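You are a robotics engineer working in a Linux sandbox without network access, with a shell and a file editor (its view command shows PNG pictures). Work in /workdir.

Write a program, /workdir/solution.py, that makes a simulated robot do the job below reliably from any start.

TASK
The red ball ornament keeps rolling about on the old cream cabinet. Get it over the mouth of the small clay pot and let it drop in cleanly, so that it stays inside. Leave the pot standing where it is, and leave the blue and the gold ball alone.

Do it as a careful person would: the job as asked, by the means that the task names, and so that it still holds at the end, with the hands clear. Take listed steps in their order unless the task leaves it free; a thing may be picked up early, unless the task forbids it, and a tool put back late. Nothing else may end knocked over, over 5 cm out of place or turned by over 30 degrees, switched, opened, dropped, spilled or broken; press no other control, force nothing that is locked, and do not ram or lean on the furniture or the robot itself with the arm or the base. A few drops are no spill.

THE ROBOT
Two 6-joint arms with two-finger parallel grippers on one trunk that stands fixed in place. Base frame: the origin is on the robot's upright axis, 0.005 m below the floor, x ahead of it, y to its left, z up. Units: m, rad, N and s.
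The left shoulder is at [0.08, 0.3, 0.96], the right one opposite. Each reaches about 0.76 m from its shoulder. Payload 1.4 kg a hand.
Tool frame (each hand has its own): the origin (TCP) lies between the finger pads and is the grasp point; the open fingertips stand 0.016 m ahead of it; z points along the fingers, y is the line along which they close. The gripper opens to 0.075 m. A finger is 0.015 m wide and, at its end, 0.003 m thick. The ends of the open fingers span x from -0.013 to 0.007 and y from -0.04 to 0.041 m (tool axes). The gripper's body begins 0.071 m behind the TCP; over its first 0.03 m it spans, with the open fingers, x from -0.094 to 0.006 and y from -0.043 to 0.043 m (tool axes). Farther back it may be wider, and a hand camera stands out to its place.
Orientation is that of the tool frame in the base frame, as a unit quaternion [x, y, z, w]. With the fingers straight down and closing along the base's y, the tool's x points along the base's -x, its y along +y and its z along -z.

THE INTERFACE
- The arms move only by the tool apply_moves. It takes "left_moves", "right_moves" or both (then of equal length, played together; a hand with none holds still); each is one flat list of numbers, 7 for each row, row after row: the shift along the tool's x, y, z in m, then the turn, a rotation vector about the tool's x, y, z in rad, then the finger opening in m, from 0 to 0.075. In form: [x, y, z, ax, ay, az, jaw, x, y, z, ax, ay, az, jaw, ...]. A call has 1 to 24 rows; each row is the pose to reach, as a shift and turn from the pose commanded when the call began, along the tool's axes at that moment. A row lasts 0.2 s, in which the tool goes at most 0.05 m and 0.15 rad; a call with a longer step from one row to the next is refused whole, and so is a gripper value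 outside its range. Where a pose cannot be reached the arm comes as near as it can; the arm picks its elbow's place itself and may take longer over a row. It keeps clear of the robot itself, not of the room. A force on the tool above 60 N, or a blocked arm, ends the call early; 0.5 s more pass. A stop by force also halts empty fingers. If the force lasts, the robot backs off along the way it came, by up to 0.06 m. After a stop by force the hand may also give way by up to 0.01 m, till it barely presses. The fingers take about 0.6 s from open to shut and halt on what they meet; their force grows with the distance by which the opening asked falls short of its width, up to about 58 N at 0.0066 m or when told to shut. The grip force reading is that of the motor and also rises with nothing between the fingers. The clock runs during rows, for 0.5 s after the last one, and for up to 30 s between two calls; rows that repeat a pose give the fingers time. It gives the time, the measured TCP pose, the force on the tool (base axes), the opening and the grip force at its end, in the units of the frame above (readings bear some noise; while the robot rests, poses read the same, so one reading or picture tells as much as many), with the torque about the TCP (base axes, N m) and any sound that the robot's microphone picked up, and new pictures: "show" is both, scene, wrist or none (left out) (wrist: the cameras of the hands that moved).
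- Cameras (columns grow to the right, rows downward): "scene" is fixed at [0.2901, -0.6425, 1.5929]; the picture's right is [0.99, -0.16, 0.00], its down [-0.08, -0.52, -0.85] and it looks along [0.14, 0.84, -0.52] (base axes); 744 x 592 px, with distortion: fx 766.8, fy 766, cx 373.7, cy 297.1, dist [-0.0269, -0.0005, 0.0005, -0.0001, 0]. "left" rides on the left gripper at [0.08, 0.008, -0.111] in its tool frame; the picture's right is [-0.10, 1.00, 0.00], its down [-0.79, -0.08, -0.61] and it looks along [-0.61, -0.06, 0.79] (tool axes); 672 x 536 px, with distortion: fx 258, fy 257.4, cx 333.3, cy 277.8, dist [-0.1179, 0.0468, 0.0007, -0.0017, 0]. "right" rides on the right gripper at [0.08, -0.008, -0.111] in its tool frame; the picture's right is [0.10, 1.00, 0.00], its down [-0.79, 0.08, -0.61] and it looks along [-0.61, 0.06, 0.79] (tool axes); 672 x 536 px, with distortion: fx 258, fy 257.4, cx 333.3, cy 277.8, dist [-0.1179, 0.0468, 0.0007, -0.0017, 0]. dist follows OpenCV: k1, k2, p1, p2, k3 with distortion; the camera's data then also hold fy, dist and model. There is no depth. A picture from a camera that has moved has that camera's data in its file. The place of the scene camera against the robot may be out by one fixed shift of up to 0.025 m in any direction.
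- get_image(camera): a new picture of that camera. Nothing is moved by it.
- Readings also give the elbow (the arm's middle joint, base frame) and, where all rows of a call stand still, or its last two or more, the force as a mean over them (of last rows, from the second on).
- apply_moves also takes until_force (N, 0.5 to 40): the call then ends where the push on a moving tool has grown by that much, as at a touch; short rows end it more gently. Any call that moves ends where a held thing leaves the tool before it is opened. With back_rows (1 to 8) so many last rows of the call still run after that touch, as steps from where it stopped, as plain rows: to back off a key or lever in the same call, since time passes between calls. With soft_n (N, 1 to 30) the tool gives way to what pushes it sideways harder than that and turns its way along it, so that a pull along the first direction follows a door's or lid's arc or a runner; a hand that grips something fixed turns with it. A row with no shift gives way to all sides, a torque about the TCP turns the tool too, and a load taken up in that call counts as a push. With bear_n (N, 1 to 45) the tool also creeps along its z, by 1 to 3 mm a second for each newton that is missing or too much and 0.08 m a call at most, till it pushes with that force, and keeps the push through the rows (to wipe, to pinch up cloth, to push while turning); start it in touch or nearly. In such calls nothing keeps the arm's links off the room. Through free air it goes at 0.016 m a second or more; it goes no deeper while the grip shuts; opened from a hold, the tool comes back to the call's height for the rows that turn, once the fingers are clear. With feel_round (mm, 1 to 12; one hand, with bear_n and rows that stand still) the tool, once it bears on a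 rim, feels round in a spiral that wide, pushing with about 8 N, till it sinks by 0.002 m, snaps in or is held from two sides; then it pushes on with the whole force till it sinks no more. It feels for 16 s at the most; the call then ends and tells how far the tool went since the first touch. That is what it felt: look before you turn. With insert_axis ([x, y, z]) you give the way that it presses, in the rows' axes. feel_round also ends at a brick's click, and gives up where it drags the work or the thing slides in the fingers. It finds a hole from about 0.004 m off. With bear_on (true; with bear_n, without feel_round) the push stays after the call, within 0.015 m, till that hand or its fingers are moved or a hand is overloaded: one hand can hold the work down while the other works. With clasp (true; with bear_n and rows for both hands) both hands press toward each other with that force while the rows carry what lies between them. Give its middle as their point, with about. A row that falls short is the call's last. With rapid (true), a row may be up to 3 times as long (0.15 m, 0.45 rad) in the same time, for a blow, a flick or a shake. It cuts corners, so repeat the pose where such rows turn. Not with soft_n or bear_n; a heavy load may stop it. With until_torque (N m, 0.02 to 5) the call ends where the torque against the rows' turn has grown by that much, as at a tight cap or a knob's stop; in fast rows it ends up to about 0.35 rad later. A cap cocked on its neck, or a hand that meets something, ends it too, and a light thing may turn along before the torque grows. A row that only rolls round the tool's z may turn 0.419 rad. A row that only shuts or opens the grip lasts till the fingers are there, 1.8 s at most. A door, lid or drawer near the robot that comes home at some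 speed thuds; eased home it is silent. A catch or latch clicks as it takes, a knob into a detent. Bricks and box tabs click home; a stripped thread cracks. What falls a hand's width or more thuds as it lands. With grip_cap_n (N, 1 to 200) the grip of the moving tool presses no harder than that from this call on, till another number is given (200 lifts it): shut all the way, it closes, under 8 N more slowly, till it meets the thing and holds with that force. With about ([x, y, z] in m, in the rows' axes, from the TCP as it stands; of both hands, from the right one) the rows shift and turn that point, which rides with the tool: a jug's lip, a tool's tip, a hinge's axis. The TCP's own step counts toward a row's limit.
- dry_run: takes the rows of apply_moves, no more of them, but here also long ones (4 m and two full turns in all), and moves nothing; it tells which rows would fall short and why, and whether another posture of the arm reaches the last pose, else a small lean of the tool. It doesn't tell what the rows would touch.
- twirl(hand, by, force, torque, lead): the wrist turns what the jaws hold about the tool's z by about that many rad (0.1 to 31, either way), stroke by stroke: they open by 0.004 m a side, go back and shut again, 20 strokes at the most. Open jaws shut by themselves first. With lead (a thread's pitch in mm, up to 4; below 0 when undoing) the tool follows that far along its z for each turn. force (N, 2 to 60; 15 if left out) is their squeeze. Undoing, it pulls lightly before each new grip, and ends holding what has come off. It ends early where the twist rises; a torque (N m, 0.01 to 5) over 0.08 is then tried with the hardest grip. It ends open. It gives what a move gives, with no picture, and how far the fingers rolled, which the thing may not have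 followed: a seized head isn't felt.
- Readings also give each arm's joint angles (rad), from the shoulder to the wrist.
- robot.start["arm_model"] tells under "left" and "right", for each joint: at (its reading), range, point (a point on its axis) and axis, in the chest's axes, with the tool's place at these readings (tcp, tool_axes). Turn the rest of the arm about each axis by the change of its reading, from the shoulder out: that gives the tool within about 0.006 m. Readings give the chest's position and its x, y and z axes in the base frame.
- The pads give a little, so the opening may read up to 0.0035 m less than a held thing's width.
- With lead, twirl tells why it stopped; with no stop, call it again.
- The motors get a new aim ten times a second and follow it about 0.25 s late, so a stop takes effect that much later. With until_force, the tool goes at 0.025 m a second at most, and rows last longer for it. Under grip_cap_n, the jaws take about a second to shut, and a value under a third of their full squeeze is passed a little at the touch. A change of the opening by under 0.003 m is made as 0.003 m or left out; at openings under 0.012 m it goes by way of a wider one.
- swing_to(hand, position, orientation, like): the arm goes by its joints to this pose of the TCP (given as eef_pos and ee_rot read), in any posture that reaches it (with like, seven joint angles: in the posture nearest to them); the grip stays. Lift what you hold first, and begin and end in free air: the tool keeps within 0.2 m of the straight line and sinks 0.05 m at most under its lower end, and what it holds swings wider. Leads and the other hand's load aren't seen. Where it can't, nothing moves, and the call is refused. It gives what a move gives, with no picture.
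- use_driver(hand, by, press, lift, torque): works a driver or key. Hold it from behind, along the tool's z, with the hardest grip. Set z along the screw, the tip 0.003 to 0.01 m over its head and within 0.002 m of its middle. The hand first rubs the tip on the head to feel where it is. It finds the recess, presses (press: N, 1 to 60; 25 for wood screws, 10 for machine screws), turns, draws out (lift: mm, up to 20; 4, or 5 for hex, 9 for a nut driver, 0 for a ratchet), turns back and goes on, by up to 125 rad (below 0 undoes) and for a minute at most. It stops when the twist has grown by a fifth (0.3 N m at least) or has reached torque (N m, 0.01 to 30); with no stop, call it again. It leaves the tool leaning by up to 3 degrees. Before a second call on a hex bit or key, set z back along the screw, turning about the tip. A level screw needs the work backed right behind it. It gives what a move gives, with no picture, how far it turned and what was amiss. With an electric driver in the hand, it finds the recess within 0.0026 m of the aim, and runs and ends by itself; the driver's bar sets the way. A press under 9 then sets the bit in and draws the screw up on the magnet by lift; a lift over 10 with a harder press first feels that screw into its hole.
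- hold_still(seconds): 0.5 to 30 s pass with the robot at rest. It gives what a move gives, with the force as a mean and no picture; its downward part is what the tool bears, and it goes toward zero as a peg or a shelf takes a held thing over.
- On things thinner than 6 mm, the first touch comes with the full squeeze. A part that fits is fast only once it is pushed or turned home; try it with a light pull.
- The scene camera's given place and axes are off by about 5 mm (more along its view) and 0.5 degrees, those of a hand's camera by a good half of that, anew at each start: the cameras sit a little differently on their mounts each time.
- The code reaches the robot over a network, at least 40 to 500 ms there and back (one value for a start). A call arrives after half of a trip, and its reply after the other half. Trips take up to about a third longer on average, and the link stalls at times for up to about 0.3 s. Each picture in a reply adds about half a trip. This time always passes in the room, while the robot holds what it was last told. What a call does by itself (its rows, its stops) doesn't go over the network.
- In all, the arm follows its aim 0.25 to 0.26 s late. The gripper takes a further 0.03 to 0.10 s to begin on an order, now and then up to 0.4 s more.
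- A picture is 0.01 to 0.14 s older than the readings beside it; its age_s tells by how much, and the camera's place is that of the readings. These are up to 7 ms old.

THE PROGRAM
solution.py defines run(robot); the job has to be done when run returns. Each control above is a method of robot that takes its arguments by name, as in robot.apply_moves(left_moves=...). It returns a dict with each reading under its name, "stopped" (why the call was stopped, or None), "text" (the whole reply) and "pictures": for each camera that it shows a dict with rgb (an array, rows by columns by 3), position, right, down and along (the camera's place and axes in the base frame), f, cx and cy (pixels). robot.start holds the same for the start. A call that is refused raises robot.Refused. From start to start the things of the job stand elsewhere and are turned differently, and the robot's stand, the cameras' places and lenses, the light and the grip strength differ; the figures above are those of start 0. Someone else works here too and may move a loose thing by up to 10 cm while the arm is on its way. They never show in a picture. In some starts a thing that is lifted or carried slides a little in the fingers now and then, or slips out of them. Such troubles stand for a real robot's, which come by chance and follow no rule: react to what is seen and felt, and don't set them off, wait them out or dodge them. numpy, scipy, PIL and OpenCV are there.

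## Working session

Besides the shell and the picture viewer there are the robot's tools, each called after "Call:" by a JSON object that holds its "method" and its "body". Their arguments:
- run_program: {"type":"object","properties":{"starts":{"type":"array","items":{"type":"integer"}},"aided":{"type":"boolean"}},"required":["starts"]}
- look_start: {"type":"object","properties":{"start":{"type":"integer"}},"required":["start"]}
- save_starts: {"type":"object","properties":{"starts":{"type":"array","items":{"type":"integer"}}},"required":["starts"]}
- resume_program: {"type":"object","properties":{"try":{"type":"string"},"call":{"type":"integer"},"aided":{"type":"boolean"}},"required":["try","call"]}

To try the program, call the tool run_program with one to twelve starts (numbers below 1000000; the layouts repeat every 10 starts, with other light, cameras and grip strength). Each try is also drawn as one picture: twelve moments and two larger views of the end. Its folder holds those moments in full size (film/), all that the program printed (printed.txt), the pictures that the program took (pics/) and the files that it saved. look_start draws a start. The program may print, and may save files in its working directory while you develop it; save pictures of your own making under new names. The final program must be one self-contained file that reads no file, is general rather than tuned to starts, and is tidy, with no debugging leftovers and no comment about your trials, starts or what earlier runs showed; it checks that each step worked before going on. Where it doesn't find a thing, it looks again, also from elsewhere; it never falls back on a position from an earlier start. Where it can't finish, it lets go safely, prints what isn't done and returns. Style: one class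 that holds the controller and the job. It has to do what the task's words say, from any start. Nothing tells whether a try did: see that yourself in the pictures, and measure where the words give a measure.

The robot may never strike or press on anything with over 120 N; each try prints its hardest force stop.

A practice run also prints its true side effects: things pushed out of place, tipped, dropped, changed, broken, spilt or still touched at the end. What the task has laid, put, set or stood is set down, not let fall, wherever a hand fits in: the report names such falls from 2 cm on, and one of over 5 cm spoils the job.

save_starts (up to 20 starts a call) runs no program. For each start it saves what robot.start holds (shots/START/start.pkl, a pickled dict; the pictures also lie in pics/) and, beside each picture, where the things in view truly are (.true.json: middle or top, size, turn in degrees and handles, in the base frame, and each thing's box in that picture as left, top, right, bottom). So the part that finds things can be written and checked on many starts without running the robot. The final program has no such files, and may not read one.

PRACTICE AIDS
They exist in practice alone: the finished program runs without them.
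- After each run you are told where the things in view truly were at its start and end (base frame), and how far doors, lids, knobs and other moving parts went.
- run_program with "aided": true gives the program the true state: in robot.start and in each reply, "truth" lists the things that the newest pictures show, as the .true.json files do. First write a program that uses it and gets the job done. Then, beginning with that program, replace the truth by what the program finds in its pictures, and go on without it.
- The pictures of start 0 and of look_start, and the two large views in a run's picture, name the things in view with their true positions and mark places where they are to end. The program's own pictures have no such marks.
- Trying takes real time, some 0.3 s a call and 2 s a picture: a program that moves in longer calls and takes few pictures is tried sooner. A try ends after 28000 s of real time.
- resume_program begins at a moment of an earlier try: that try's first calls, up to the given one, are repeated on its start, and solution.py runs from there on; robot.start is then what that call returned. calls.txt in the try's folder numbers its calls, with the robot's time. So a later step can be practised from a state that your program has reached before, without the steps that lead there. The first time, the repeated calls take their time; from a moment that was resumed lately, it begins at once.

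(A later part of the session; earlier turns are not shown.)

View /workdir/pics/m0.png

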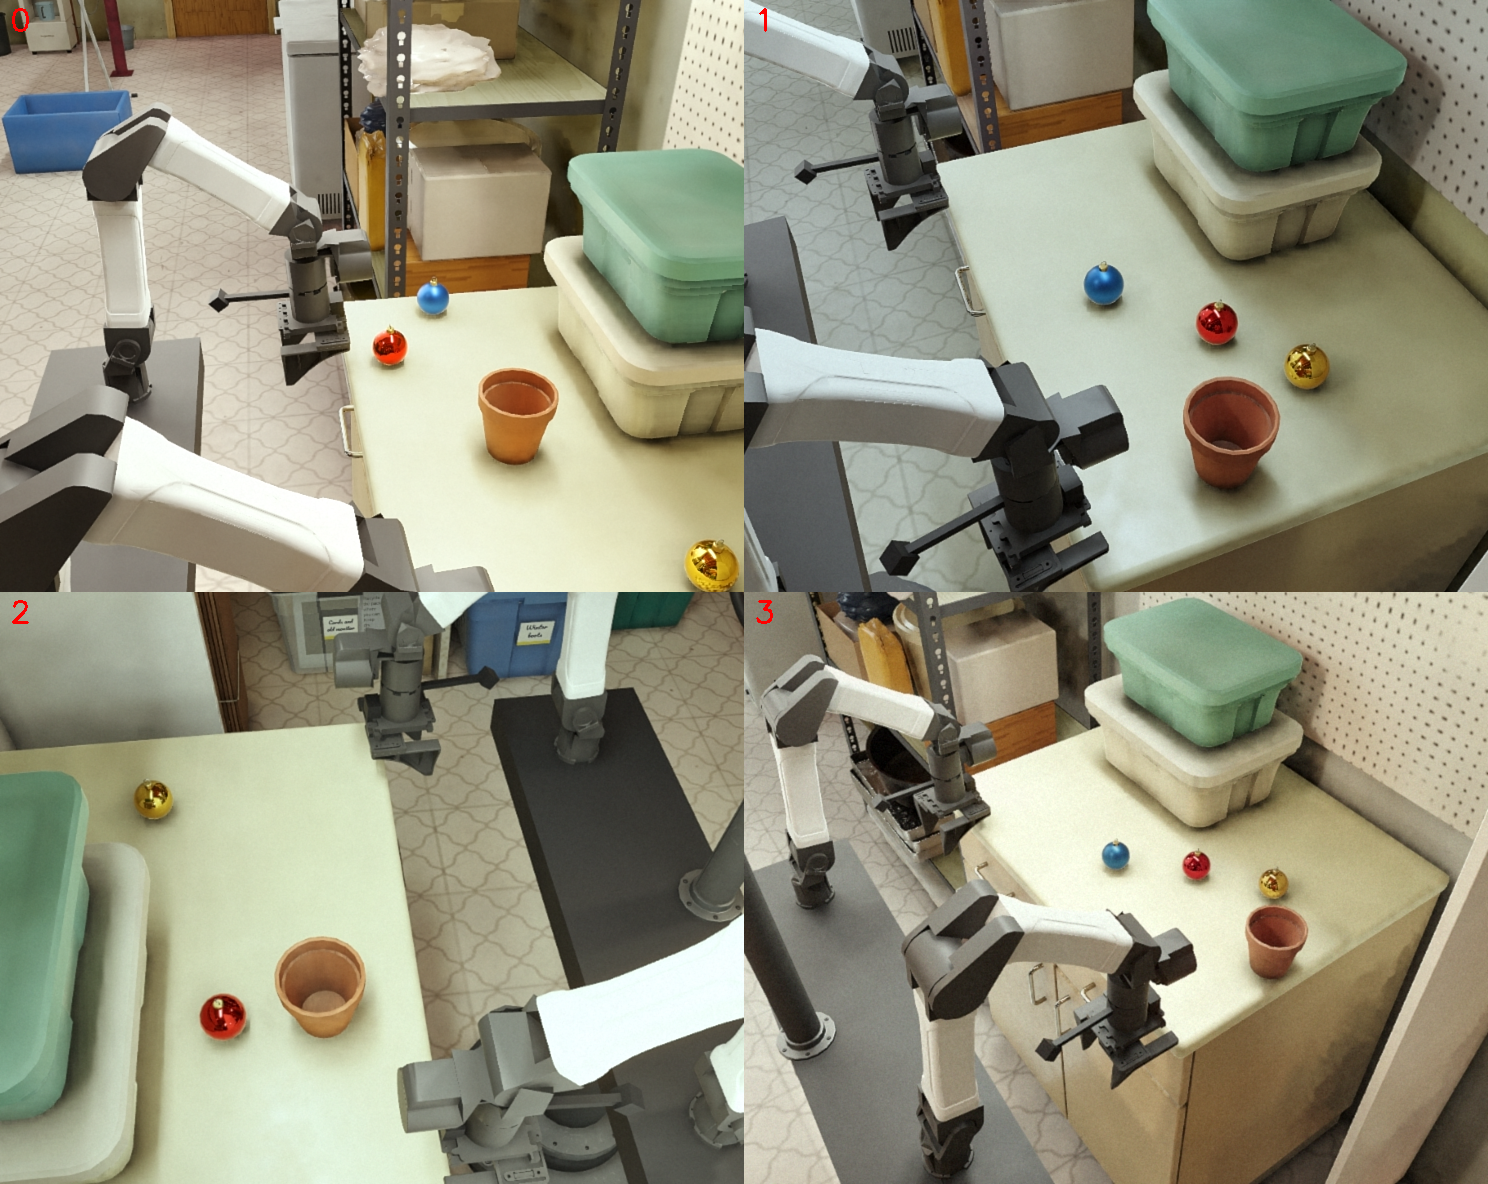

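View /workdir/pics/m1.png

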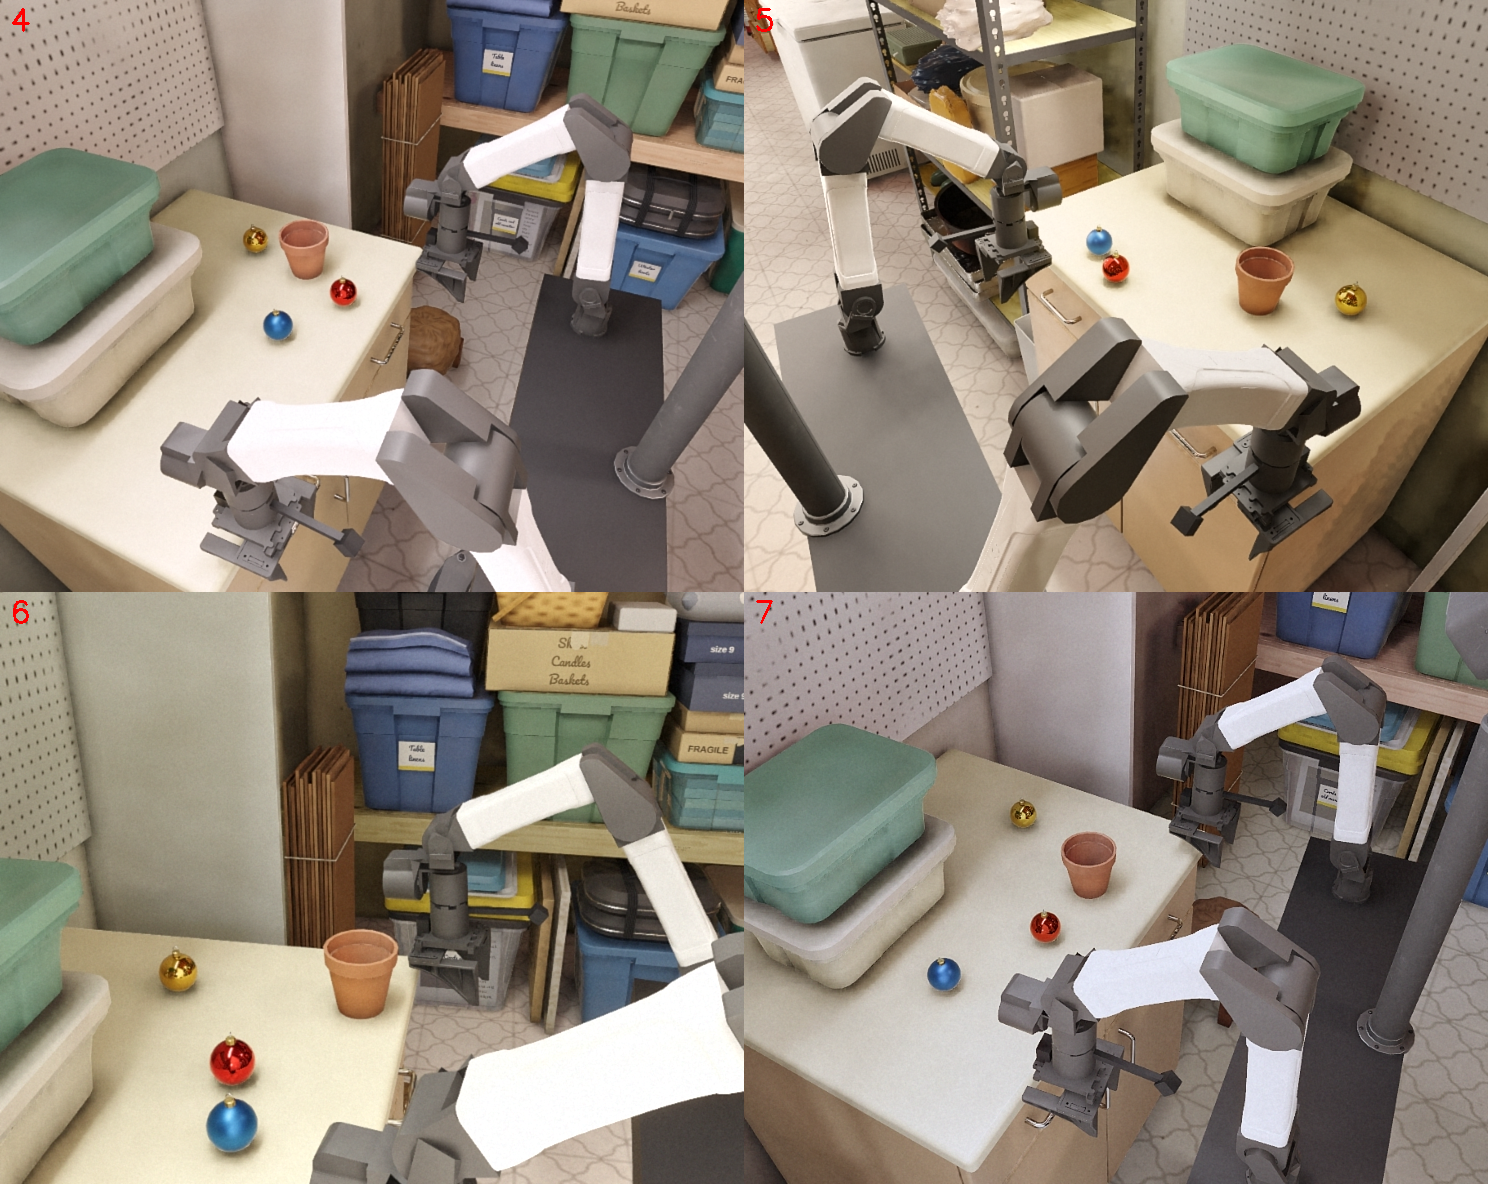

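View /workdir/pics/m2.png

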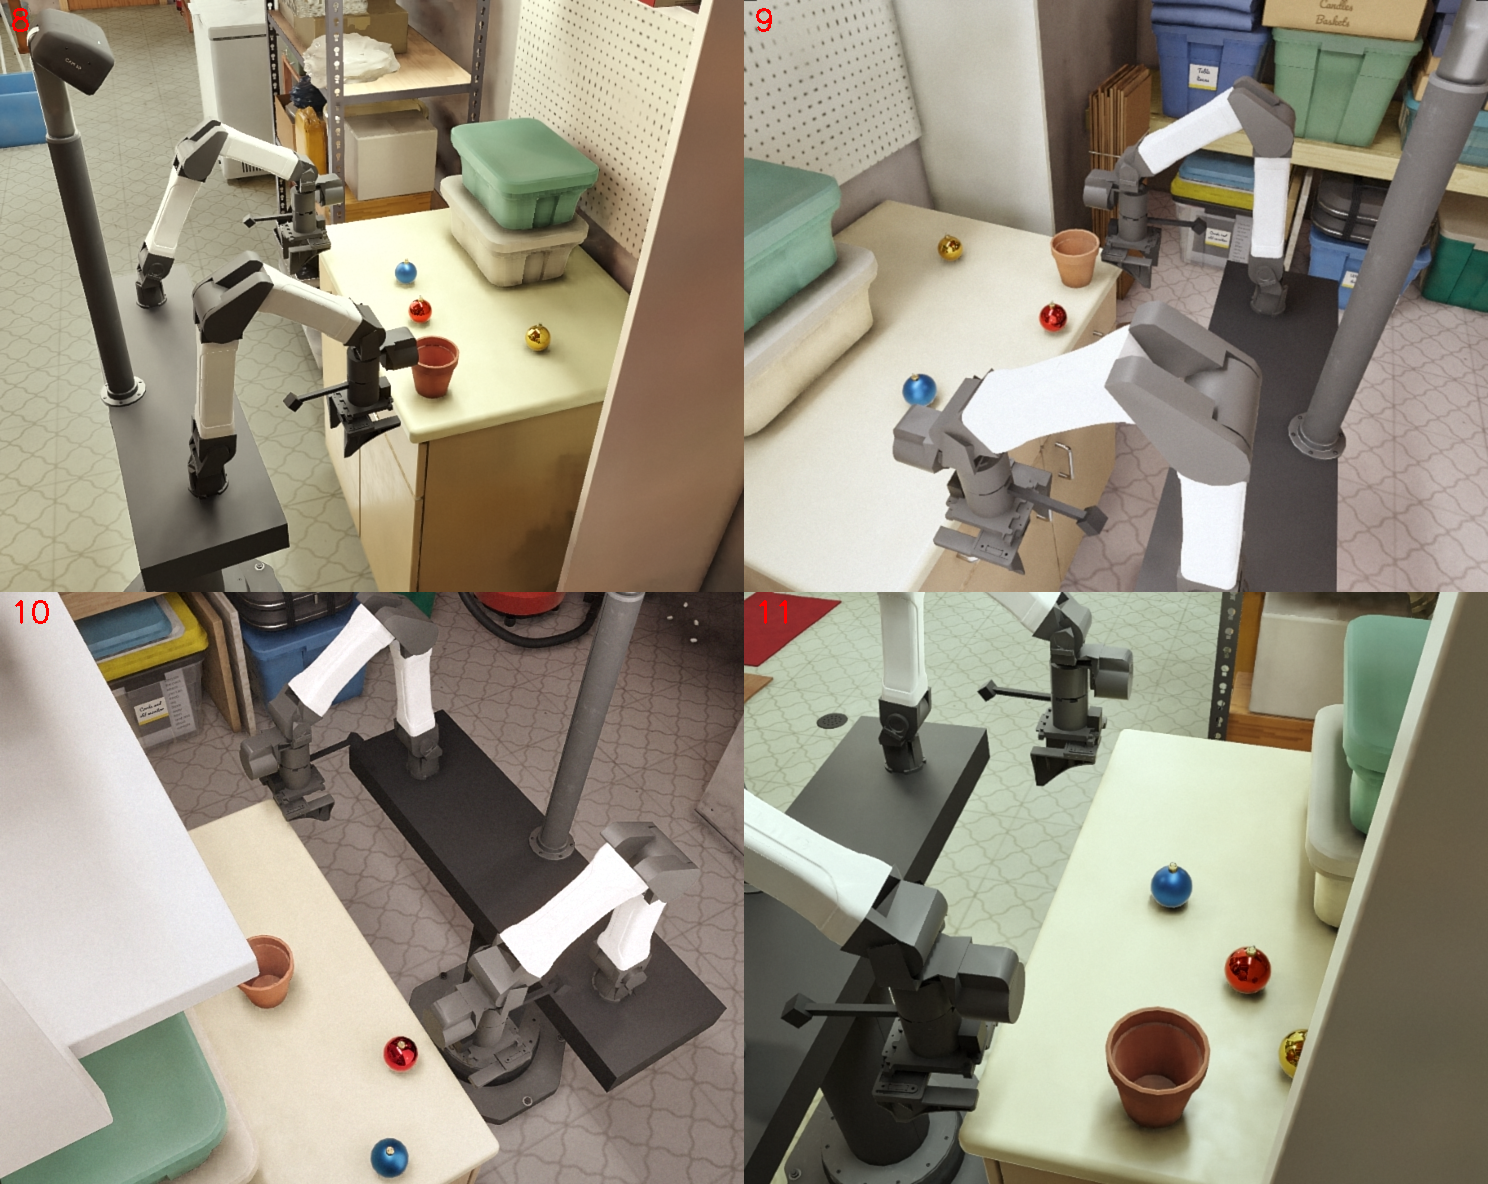

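```bash
cd /workdir; cat > common.py <<'E'
import pickle, json, numpy as np, cv2
from scipy.spatial.transform import Rotation as Rot
def load(s): return pickle.load(open(f'/workdir/shots/{s}/start.pkl','rb'))
def truth(s):
    out=[]
    for c in ('scene','left','right'):
        for t in json.load(open(f'/workdir/shots/{s}/pics/000_{c}.true.json'))['things']:
            if not any(o['centre']==t['centre'] for o in out): out.append(t)
    return out
def proj(p,X):
    R=np.array([p['right'],p['down'],p['along']]); Xc=(np.atleast_2d(X)-p['position'])@R.T
    K=np.array([[p['f'],0,p['cx']],[0,p.get('fy',p['f']),p['cy']],[0,0,1]])
    return cv2.projectPoints(Xc,np.zeros(3),np.zeros(3),K,np.array(p['dist'],float))[0][:,0]
E
python3 - <<'E'
from common import *
ims=[]
for s,h in [(0,'left'),(11,'left'),(1,'right'),(11,'right'),(6,'right'),(5,'right')]:
    d=load(s);p=d['pictures']['scene']
    R=Rot.from_quat(d[h+'_ee_rot']).as_matrix();t=np.array(d[h+'_eef_pos'])
    c=proj(p,t+R@[-0.02,0,-0.11])[0]
    dist=np.linalg.norm(t-p['position']); w=0.17*p['f']/dist; k=250/w
    M=np.array([[k,0,250-k*c[0]],[0,k,250-k*c[1]]])
    im=cv2.warpAffine(p['rgb'][:,:,::-1],M,(500,500),flags=cv2.INTER_CUBIC)
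    im=(255*(im/255.)**0.6).astype(np.uint8)
    for X,col in [([0,0,0],(0,0,255)),([0,.0375,.016],(0,255,0)),([0,-.0375,.016],(0,255,0)),([.08,.008 if h=='left' else -.008,-.111],(255,0,0))]:
        u=proj(p,t+R@X)[0]; u=M@[*u,1]; cv2.circle(im,tuple(np.int32(u)),3,col,-1)
    B=np.array([[x,y,z] for x in(-.094,.006) for y in(-.043,.043) for z in(-.071,-.101)])
    U=proj(p,t+B@R.T)@M[:,:2].T+M[:,2]
    for i in range(8):
        for j in (1,2,4):
            if i&j==0: cv2.line(im,tuple(np.int32(U[i])),tuple(np.int32(U[i|j])),(0,255,255),1)
    ims.append(im)
cv2.imwrite('pics/hand.png',np.vstack([np.hstack(ims[:3]),np.hstack(ims[3:])]))
for s in range(20):
    d=load(s); p=d['pictures']['left'];q=d['pictures']['right']
    R=Rot.from_quat(d['left_ee_rot']).as_matrix();t=np.array(d['left_eef_pos'])
    print(s,p['rgb'].shape,p['f'],p['cx'],p['cy'],p['dist'],q['f'],np.round(R.T@(p['position']-t),3),np.round(R.T@p['along'],2),np.round(R.T@p['right'],2))
E
```

```text
0 (536, 672, 3) 258.0 333.3 277.8 [-0.1179  0.0468  0.0007 -0.0017  0.    ] 258.0 [ 0.079  0.008 -0.111] [-0.61 -0.06  0.79] [-0.1  1.  -0. ]
1 (536, 672, 3) 258.0 333.3 277.8 [-0.1179  0.0468  0.0007 -0.0017  0.    ] 258.0 [ 0.079  0.008 -0.111] [-0.61 -0.06  0.79] [-0.1  1.   0. ]
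2 (536, 672, 3) 258.0 333.3 277.8 [-0.1179  0.0468  0.0007 -0.0017  0.    ] 258.0 [ 0.08   0.008 -0.111] [-0.61 -0.06  0.79] [-0.1  1.  -0. ]
3 (536, 672, 3) 258.0 333.3 277.8 [-0.1179  0.0468  0.0007 -0.0017  0.    ] 258.0 [ 0.079  0.008 -0.111] [-0.61 -0.06  0.79] [-0.1  1.   0. ]
4 (536, 672, 3) 258.0 333.3 277.8 [-0.1179  0.0468  0.0007 -0.0017  0.    ] 258.0 [ 0.079  0.008 -0.111] [-0.61 -0.06  0.79] [-0.09  1.   -0.  ]
5 (536, 672, 3) 258.0 333.3 277.8 [-0.1179  0.0468  0.0007 -0.0017  0.    ] 258.0 [ 0.08   0.008 -0.111] [-0.61 -0.06  0.79] [-0.1  1.  -0. ]
6 (536, 672, 3) 258.0 333.3 277.8 [-0.1179  0.0468  0.0007 -0.0017  0.    ] 258.0 [ 0.079  0.008 -0.111] [-0.61 -0.06  0.79] [-0.1  1.  -0. ]
7 (536, 672, 3) 258.0 333.3 277.8 [-0.1179  0.0468  0.0007 -0.0017  0.    ] 258.0 [ 0.079  0.008 -0.111] [-0.61 -0.06  0.79] [-0.1  1.  -0. ]
8 (536, 672, 3) 258.0 333.3 277.8 [-0.1179  0.0468  0.0007 -0.0017  0.    ] 258.0 [ 0.079  0.008 -0.111] [-0.61 -0.06  0.79] [-0.1  1.  -0. ]
9 (536, 672, 3) 258.0 333.3 277.8 [-0.1179  0.0468  0.0007 -0.0017  0.    ] 258.0 [ 0.08   0.008 -0.111] [-0.61 -0.06  0.79] [-0.1  1.   0. ]
10 (536, 672, 3) 258.0 333.3 277.8 [-0.1179  0.0468  0.0007 -0.0017  0.    ] 258.0 [ 0.08   0.008 -0.111] [-0.61 -0.06  0.79] [-0.1  1.   0. ]
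11 (536, 672, 3) 258.0 333.3 277.8 [-0.1179  0.0468  0.0007 -0.0017  0.    ] 258.0 [ 0.079  0.008 -0.111] [-0.61 -0.06  0.79] [-0.1  1.  -0. ]
12 (536, 672, 3) 258.0 333.3 277.8 [-0.1179  0.0468  0.0007 -0.0017  0.    ] 258.0 [ 0.079  0.008 -0.111] [-0.61 -0.06  0.79] [-0.1  1.   0. ]
13 (536, 672, 3) 258.0 333.3 277.8 [-0.1179  0.0468  0.0007 -0.0017  0.    ] 258.0 [ 0.08   0.008 -0.111] [-0.61 -0.06  0.79] [-0.1  1.   0. ]
14 (536, 672, 3) 258.0 333.3 277.8 [-0.1179  0.0468  0.0007 -0.0017  0.    ] 258.0 [ 0.079  0.008 -0.111] [-0.61 -0.06  0.79] [-0.1  1.  -0. ]
15 (536, 672, 3) 258.0 333.3 277.8 [-0.1179  0.0468  0.0007 -0.0017  0.    ] 258.0 [ 0.08   0.007 -0.111] [-0.61 -0.06  0.79] [-0.1  1.  -0. ]
16 (536, 672, 3) 258.0 333.3 277.8 [-0.1179  0.0468  0.0007 -0.0017  0.    ] 258.0 [ 0.079  0.008 -0.111] [-0.61 -0.06  0.79] [-0.1  1.  -0. ]
17 (536, 672, 3) 258.0 333.3 277.8 [-0.1179  0.0468  0.0007 -0.0017  0.    ] 258.0 [ 0.079  0.008 -0.111] [-0.61 -0.06  0.79] [-0.1  1.  -0. ]
18 (536, 672, 3) 258.0 333.3 277.8 [-0.1179  0.0468  0.0007 -0.0017  0.    ] 258.0 [ 0.079  0.007 -0.111] [-0.61 -0.06  0.79] [-0.1  1.   0. ]
19 (536, 672, 3) 258.0 333.3 277.8 [-0.1179  0.0468  0.0007 -0.0017  0.    ] 258.0 [ 0.079  0.008 -0.111] [-0.61 -0.06  0.79] [-0.1  1.   0. ]
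```

View /workdir/pics/hand.png

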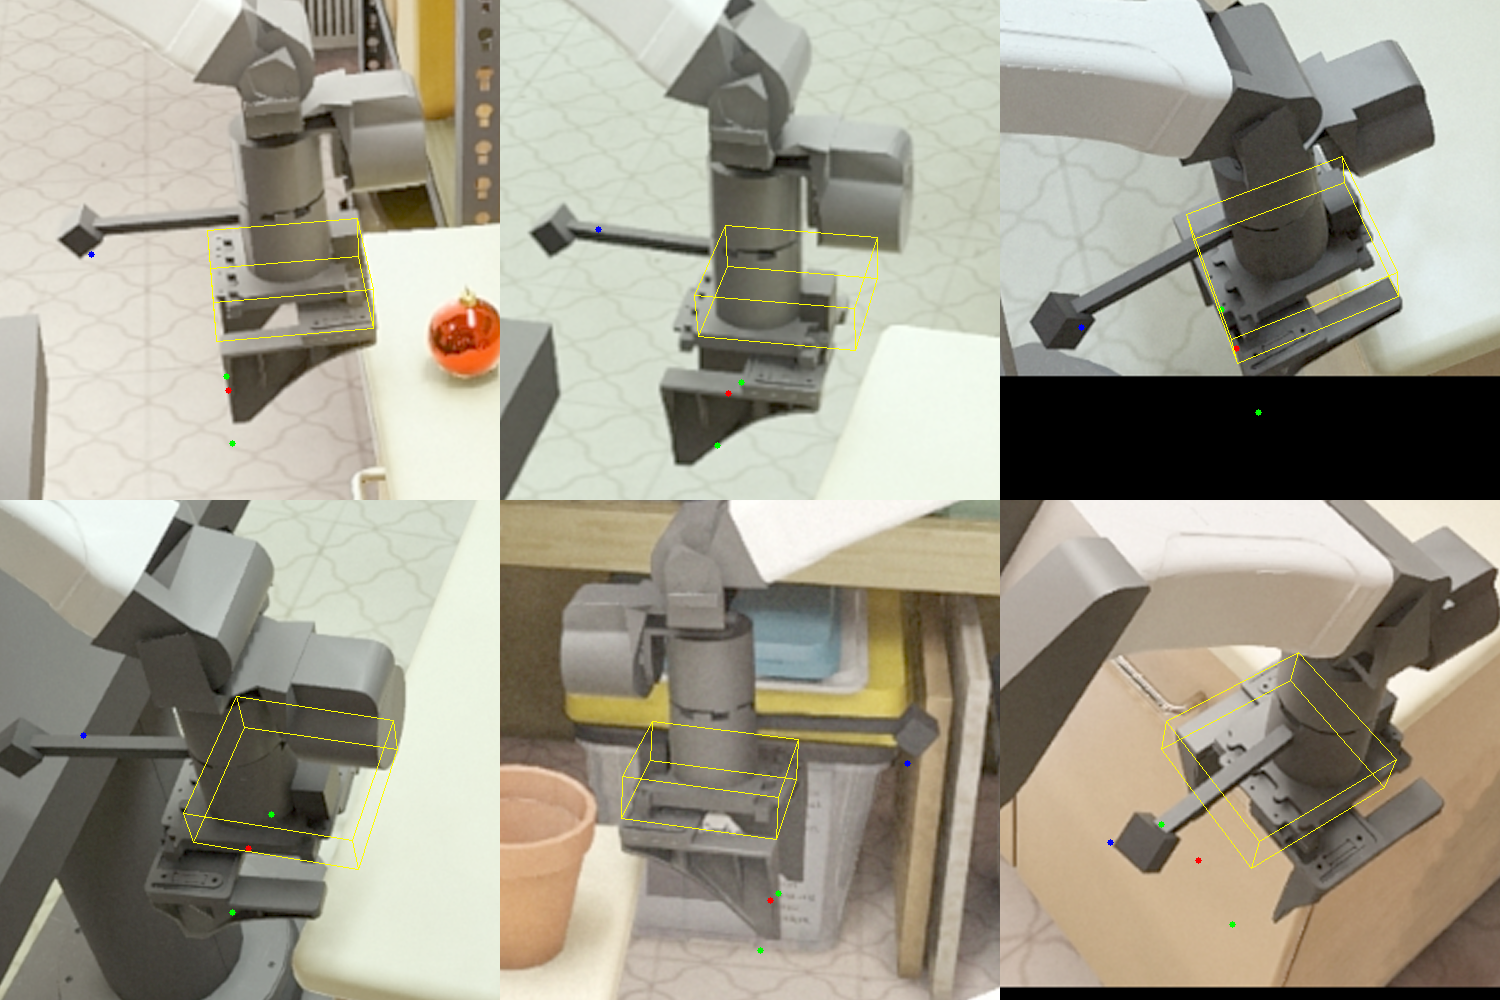

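```bash
cd /workdir; python3 - <<'E'
from common import *
ims=[]
for s in (0,1,2,3):
  for h in ('left','right'):
    d=load(s);p=d['pictures'][h]
    R=Rot.from_quat(d[h+'_ee_rot']).as_matrix();t=np.array(d[h+'_eef_pos'])
    im=(255*(p['rgb'][:,:,::-1]/255.)**0.7).astype(np.uint8)
    im=cv2.resize(im,None,fx=2,fy=2,interpolation=cv2.INTER_CUBIC)
    for X in [[0,0,0]]+[[x,y,.016] for x in(-.013,.007,0) for y in(-.0375,.0375)]+[[0,y,0] for y in(-.0375,.0375)]:
        u=proj(p,t+R@X)[0]*2+.5; cv2.circle(im,tuple(np.int32(u)),2,(0,0,255),-1)
    ims.append(im[420:900,220:1100])
    if s==0:
        K=np.array([[p['f'],0,p['cx']],[0,p['fy'],p['cy']],[0,0,1]])
        Rc=R.T@np.array([p['right'],p['down'],p['along']]).T; o=R.T@(p['position']-t)
        pts={'right':[(408,248),(267,238),(521,370),(130,372),(470,318),(165,320),(401,370),(252,366)],'left':[(268,248),(398,240),(172,348),(503,343),(275,360),(415,345)]}[h]
        for u in pts:
            n=cv2.undistortPoints(np.array([[u]],float),K,p['dist'])[0,0]; r=Rc@[*n,1]
            print(h,u,np.round(o+r*(0.005-o[0])/r[0],4))
cv2.imwrite('pics/fing.png',np.vstack([np.hstack(ims[i:i+2]) for i in range(0,6,2)]))
E
```

```text
left (268, 248) [ 0.005  -0.0381  0.0186]
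left (398, 240) [0.005  0.0367 0.0149]
left (172, 348) [ 0.005  -0.0629 -0.0517]
left (503, 343) [ 0.005   0.0584 -0.0588]
left (275, 360) [ 0.005  -0.02   -0.0589]
left (415, 345) [ 0.005   0.0285 -0.0564]
right (408, 248) [0.005  0.0443 0.0217]
right (267, 238) [ 0.005  -0.0394  0.0191]
right (521, 370) [ 0.005   0.0697 -0.0607]
right (130, 372) [ 0.005  -0.0646 -0.0696]
right (470, 318) [ 0.005   0.0599 -0.0348]
right (165, 320) [ 0.005  -0.0646 -0.0475]
right (401, 370) [ 0.005   0.0224 -0.0621]
right (252, 366) [ 0.005  -0.0275 -0.0638]
```

View /workdir/pics/fing.png

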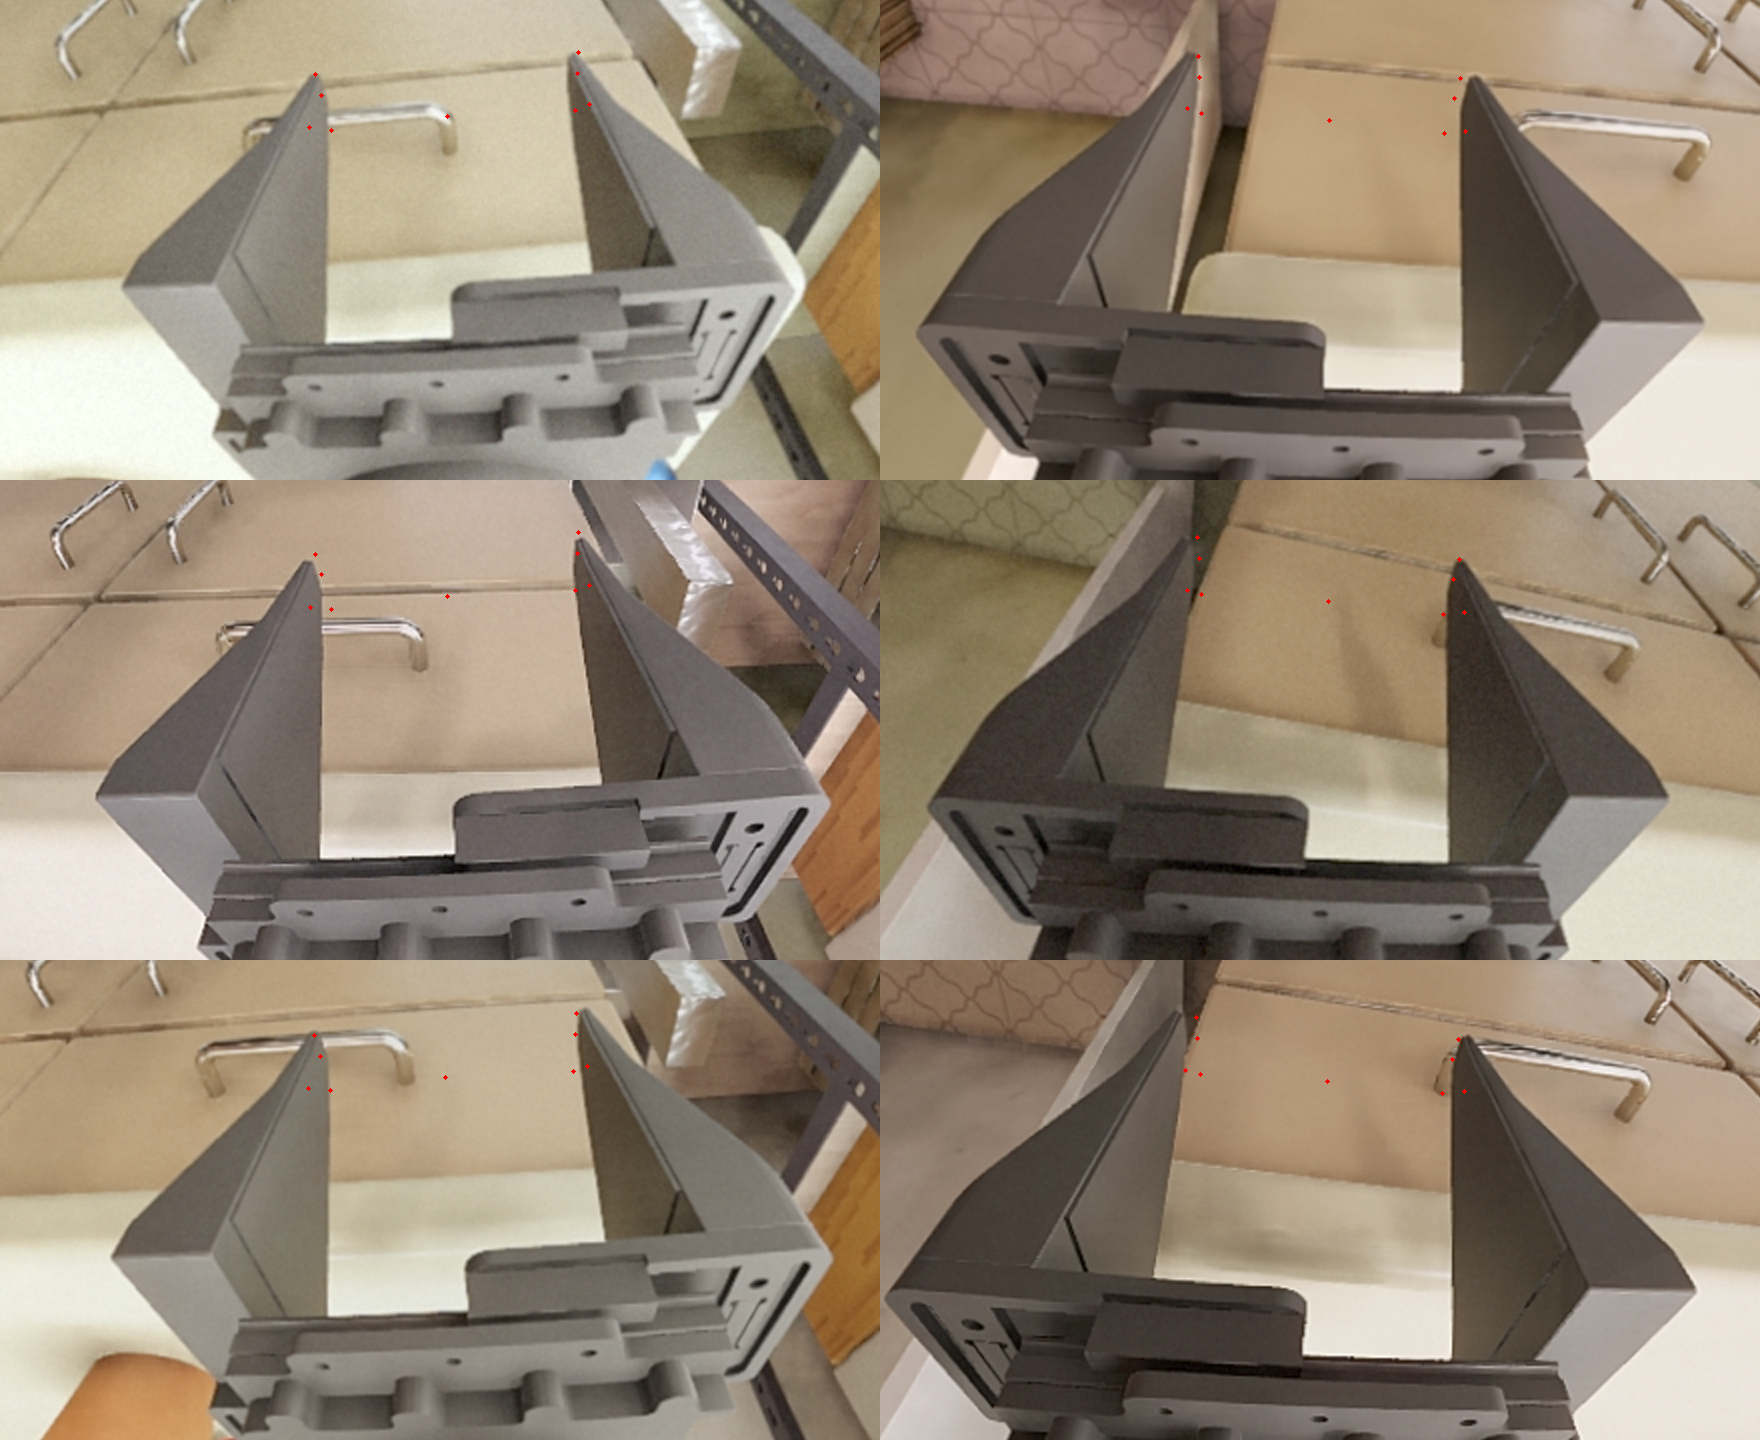

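```bash
mkdir -p /workdir/dev; cd /workdir; cat > dev/aided1.py <<'E'
import pickle
import numpy as np
from scipy.spatial.transform import Rotation as Rot

OPEN = 0.075
UP = np.array([0, 0, 1.0])

def attitude(heading, tilt, roll):
    a = np.stack(np.broadcast_arrays(heading, np.pi - np.asarray(tilt), roll), -1)
    return Rot.from_euler('ZYZ', a).as_matrix()

class Job:
    def __init__(self, robot):
        self.robot = robot
        self.now = robot.start
        self.log = [('start', robot.start)]
        self.arms = {h: self.measure_arm(h) for h in ('left', 'right')}
        self.jaw = {h: OPEN for h in self.arms}

    def measure_arm(self, hand):
        m = self.now['arm_model'][hand]
        chest = np.array(self.now['chest position'])
        p = np.array(m['point']) + chest
        axes, tcp = np.array(m['tool_axes']).T, np.array(m['tcp']) + chest
        roll = np.array(m['axis'][6])
        wrist = p[6] + roll * ((p[5] - p[6]) @ roll)
        arm = dict(base=np.array([*p[0][:2], p[1][2]]), offset=np.linalg.norm((p[1] - p[0])[:2]),
                   links=[np.linalg.norm(b - a) for a, b in ((p[1], p[3]), (p[3], p[4]), (p[4], wrist))],
                   wrist=axes.T @ (wrist - tcp), zero=np.zeros(5), range=np.array(m['range'])[[1, 3, 4, 5, 6]])
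        arm['zero'] = np.array(m['at'])[[1, 3, 4, 5, 6]] - self.posture(arm, tcp[None], axes[None])['joints'][0]
        return arm

    @staticmethod
    def posture(arm, pos, rot):
        l1, l2, l3 = arm['links']
        wrist = pos + rot @ arm['wrist']
        out = (wrist - arm['base']) * [1, 1, 0]
        out /= np.linalg.norm(out, axis=1, keepdims=True)
        side = np.cross(UP, out)
        z = rot[:, :, 2]
        swing = np.sum(z * side, 1)
        link = z - swing[:, None] * side
        link /= np.linalg.norm(link, axis=1, keepdims=True)
        knuckle = wrist - l3 * link
        shoulder = arm['base'] + arm['offset'] * out
        far, high = np.sum((knuckle - shoulder) * out, 1), (knuckle - shoulder)[:, 2]
        span = np.hypot(far, high)
        bend = np.arccos(np.clip((span**2 - l1**2 - l2**2) / (2 * l1 * l2), -1, 1))
        lean = np.arctan2(far, high) - np.arctan2(l2 * np.sin(bend), l1 + l2 * np.cos(bend))
        pitch = np.arctan2(np.sum(link * out, 1), link[:, 2]) % (2 * np.pi) - lean - bend
        back = np.cross(link, side)
        roll = np.arctan2(np.sum(back * rot[:, :, 1], 1), -np.sum(back * rot[:, :, 0], 1))
        joints = np.stack([lean, bend, pitch, np.arcsin(swing), roll], 1) + arm['zero']
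        slack = np.minimum(joints - arm['range'][:, 0], arm['range'][:, 1] - joints).min(1)
        elbow = shoulder + l1 * (np.sin(lean)[:, None] * out + np.cos(lean)[:, None] * UP)
        return dict(joints=joints, slack=slack, spare=l1 + l2 - span, elbow=elbow, knuckle=knuckle, motor=wrist + 0.06 * back)

    def pose(self, hand):
        return np.array(self.now[hand + '_eef_pos']), Rot.from_quat(self.now[hand + '_ee_rot']).as_matrix()

    def rows(self, hand, way, step, n=None):
        p0, r0 = self.pose(hand)
        p, r = p0, r0
        rows = []
        for q, s in way:
            turn = Rot.from_matrix(r.T @ s).as_rotvec()
            k = n or int(max(np.linalg.norm(q - p) / step, np.linalg.norm(turn) / 0.12)) + 1
            for f in np.arange(1, k + 1) / k:
                rows.append([*(r0.T @ (p + f * (q - p) - p0)), *(Rot.from_matrix(r0.T @ r) * Rot.from_rotvec(f * turn)).as_rotvec(), self.jaw[hand]])
            p, r = q, s
        return [float(v) for row in rows for v in row]

    def move(self, hand, way, step=0.03, tag='', **kw):
        self.now = self.robot.apply_moves(**{hand + '_moves': self.rows(hand, way, step)}, **kw)
        self.log.append((tag, self.now))
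        p, r = self.pose(hand)
        print(tag, 't', self.now['time'], 'err mm', np.round(1000 * (p - way[-1][0]), 1), 'deg', np.round(np.degrees(Rot.from_matrix(r @ way[-1][1].T).as_rotvec()), 1),
              'F', self.now[hand + '_wrist_force'], 'gap', self.now[hand + '_finger_gap'], self.now[hand + '_gripper_force'], self.now['stopped'],
              '\n    q', self.now[hand + '_joint angles'], np.round(self.posture(self.arms[hand], p[None], r[None])['joints'][0], 3))

    def least_tilt(self, hand, points, lo=25):
        arm = self.arms[hand]
        d = points[0] - arm['base']
        for tilt in range(lo, 90, 2):
            r = attitude(np.arctan2(d[1], d[0]), np.radians(tilt), 0)
            q = self.posture(arm, np.array(points), np.array([r] * len(points)))
            if q['spare'].min() > 0.015 and q['slack'].min() > 0.1:
                return tilt, r
        return 999, None

    def run(self):
        tr = self.now['truth']
        tr = tr['things'] if isinstance(tr, dict) else tr
        print(tr)
        ball = np.array([t for t in tr if 'ball' in t['name']][0]['centre']) - [0, 0, 0.003]
        pot = [t for t in tr if 'pot' in t['name']][0]
        mouth = np.array([*pot['centre'][:2], pot['foot_top_z'][1]])
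        moves = {}
        for h, s in (('left', 1), ('right', -1)):
            p, r = self.pose(h)
            moves[h + '_moves'] = self.rows(h, [(np.array([0.29, p[1], 1.06]), r), (np.array([0.36, s * 0.2, 1.17]), attitude(-s * 0.35, np.radians(35), 0))], 0.03, n=7)
        self.now = self.robot.apply_moves(**moves, show='both')
        self.log.append(('over', self.now))
        print(self.now['text'])
        plans = {h: (self.least_tilt(h, [ball, ball + 0.05 * UP]), self.least_tilt(h, [mouth, mouth + 0.06 * UP])) for h in self.arms}
        hand = min(plans, key=lambda h: max(plans[h][0][0] + 15, plans[h][1][0]))
        (t1, r1), (t2, r2) = plans[hand]
        print(hand, t1, t2)
        back = -r1[:, 2] + UP
        back /= np.linalg.norm(back)
        for d in (0.15, 0.10, 0.06):
            self.move(hand, [(ball + d * back, r1)], tag=f'pre{d}', show='wrist')
        self.move(hand, [(ball + 0.06 * back, r1)], tag='again')
        self.move(hand, [(ball + 0.06 * back, r1)], tag='again', show='wrist')
        self.move(hand, [(ball + 0.03 * back, r1)], step=0.01, tag='pre.03', show='wrist')
        self.move(hand, [(ball, r1)], step=0.01, tag='at', show='both')
        self.jaw[hand] = 0.0
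        self.move(hand, [self.pose(hand)] * 3, tag='shut', grip_cap_n=12, show='wrist')
        print(self.now['text'])
        self.move(hand, [(ball + 0.04 * UP, r1)], step=0.01, tag='lift', show='wrist')
        high = ball + (mouth[2] + 0.06 - ball[2]) / back[2] * back
        self.move(hand, [(high, r1)], step=0.02, tag='high', show='wrist')
        flat = r2[:, 2] * [1, 1, 0]
        flat /= np.linalg.norm(flat)
        self.move(hand, [(mouth + 0.07 * UP - 0.07 * flat, r2)], step=0.02, tag='before', show='both')
        self.move(hand, [(mouth + 0.055 * UP, r2)], step=0.02, tag='above', show='wrist')
        self.move(hand, [(mouth + 0.04 * UP, r2)], step=0.01, tag='above2', show='wrist')
        self.move(hand, [(mouth + 0.02 * UP, r2)], step=0.01, tag='in', show='both')
        self.jaw[hand] = min(OPEN, self.now[hand + '_finger_gap'] + 0.01)
        self.move(hand, [self.pose(hand)] * 3, tag='drop', show='both')
        print(self.now['text'])
        self.move(hand, [(mouth + 0.06 * UP, r2), (mouth + 0.17 * UP - 0.07 * flat, r2)], step=0.02, tag='up', show='both')

def run(robot):
    job = Job(robot)
    try:
        job.run()
    finally:
        pickle.dump(job.log, open('log.pkl', 'wb'))
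E
cp dev/aided1.py solution.py
python3 - <<'E'
from common import *
import solution as S
class R: pass
for s in range(10):
    r=R(); r.start=load(s); j=S.Job(r); tr=truth(s)
    ball=np.array(tr[0]['centre'])-[0,0,.003]; pot=tr[1]; mouth=np.array([*pot['centre'][:2],pot['foot_top_z'][1]])
    print(s,ball,mouth,{h:(j.least_tilt(h,[ball,ball+[0,0,.05]],0)[0],j.least_tilt(h,[mouth,mouth+[0,0,.06]],0)[0]) for h in j.arms})
print(j.arms)
print(j.posture(j.arms['left'],np.array([[.29,.3,1.06],[.36,.2,1.17]]),np.array([S.attitude(0,0,0),S.attitude(-.35,.61,0)])))
E
```

```text
0 [0.455 0.252 0.932] [0.577 0.04  0.998] {'left': (6, 50), 'right': (62, 58)}
1 [ 0.653 -0.117  0.928] [ 0.568 -0.289  0.994] {'left': (76, 999), 'right': (48, 36)}
2 [0.611 0.13  0.923] [0.495 0.127 0.99 ] {'left': (38, 28), 'right': (66, 54)}
3 [ 0.649 -0.072  0.933] [ 0.623 -0.303  0.996] {'left': (68, 999), 'right': (52, 46)}
4 [ 0.521 -0.157  0.92 ] [ 0.632 -0.221  0.986] {'left': (54, 999), 'right': (18, 48)}
5 [0.503 0.183 0.929] [ 0.684 -0.004  0.993] {'left': (14, 74), 'right': (56, 74)}
6 [0.643 0.045 0.937] [ 0.543 -0.152  1.004] {'left': (52, 68), 'right': (62, 36)}
7 [0.516 0.046 0.918] [ 0.498 -0.096  0.981] {'left': (26, 50), 'right': (38, 28)}
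8 [ 0.585 -0.051  0.924] [ 0.512 -0.257  0.988] {'left': (50, 80), 'right': (40, 24)}
9 [ 0.423 -0.06   0.929] [ 0.437 -0.207  0.991] {'left': (26, 60), 'right': (10, 16)}
{'left': {'base': array([0.0601, 0.3002, 0.96  ]), 'offset': np.float64(0.020000000000000004), 'links': [np.float64(0.2640212491448369), np.float64(0.25226949875083987), np.float64(0.07397619119638885)], 'wrist': array([-4.39894594e-02,  2.13079780e-05, -1.66267432e-01]), 'zero': array([ 1.58640105e-04,  2.40053222e-01, -2.39990767e-01,  1.57084183e+00,
       -1.09550082e-02]), 'range': array([[-1.53589,  2.05949],
       [ 0.03491,  3.05433],
       [-1.53589,  1.53589],
       [ 0.03491,  3.10669],
       [-2.05949,  2.05949]])}, 'right': {'base': array([ 0.0601, -0.2998,  0.96  ]), 'offset': np.float64(0.020000000000000004), 'links': [np.float64(0.2640213059584397), np.float64(0.25227074741237837), np.float64(0.07397817141418575)], 'wrist': array([-4.39620735e-02,  2.11129356e-05, -1.66344178e-01]), 'zero': array([ 1.79212468e-04,  2.40186862e-01, -2.40261915e-01,  1.58579287e+00,
        2.36267211e-06]), 'range': array([[-1.53589,  2.05949],
       [ 0.03491,  3.05433],
       [-1.53589,  1.53589],
       [ 0.03491,  3.10669],
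       [-2.05949,  2.05949]])}}
{'joints': array([[ 0.0513921 ,  1.45123144,  1.6391902 ,  1.57084183, -0.01160743],
       [ 0.02533781,  1.05589168,  1.4508553 ,  1.5513806 ,  0.01689687]]), 'slack': array([-0.1033002,  0.0850347]), 'spare': array([0.09176088, 0.04233963]), 'elbow': array([[0.0936208 , 0.30017813, 1.22367481],
       [0.08542753, 0.29191834, 1.22393756]]), 'knuckle': array([[0.33398946, 0.30002131, 1.30024362],
       [0.26413842, 0.233483  , 1.39212682]]), 'motor': array([[0.39398945, 0.29998216, 1.22626743],
       [0.35115504, 0.20503008, 1.36583962]])}
```

```bash
cd /workdir; python3 - <<'E'
s=open('dev/aided1.py').read()
s=s.replace("[(np.array([0.29, p[1], 1.06]), r), (np.array([0.36, s * 0.2, 1.17]), attitude(-s * 0.35, np.radians(35), 0))], 0.03, n=7)",
 "[(p + [-0.03, 0, 0.02], r), (np.array([0.29, p[1], 1.06]), attitude(0, np.radians(15), 0)), (np.array([0.36, s * 0.2, 1.16]), attitude(-s * 0.35, np.radians(37), 0))], 0.03, n=6)")
open('dev/aided1.py','w').write(s)
E
cp dev/aided1.py solution.py
```

```text
(no output)
```

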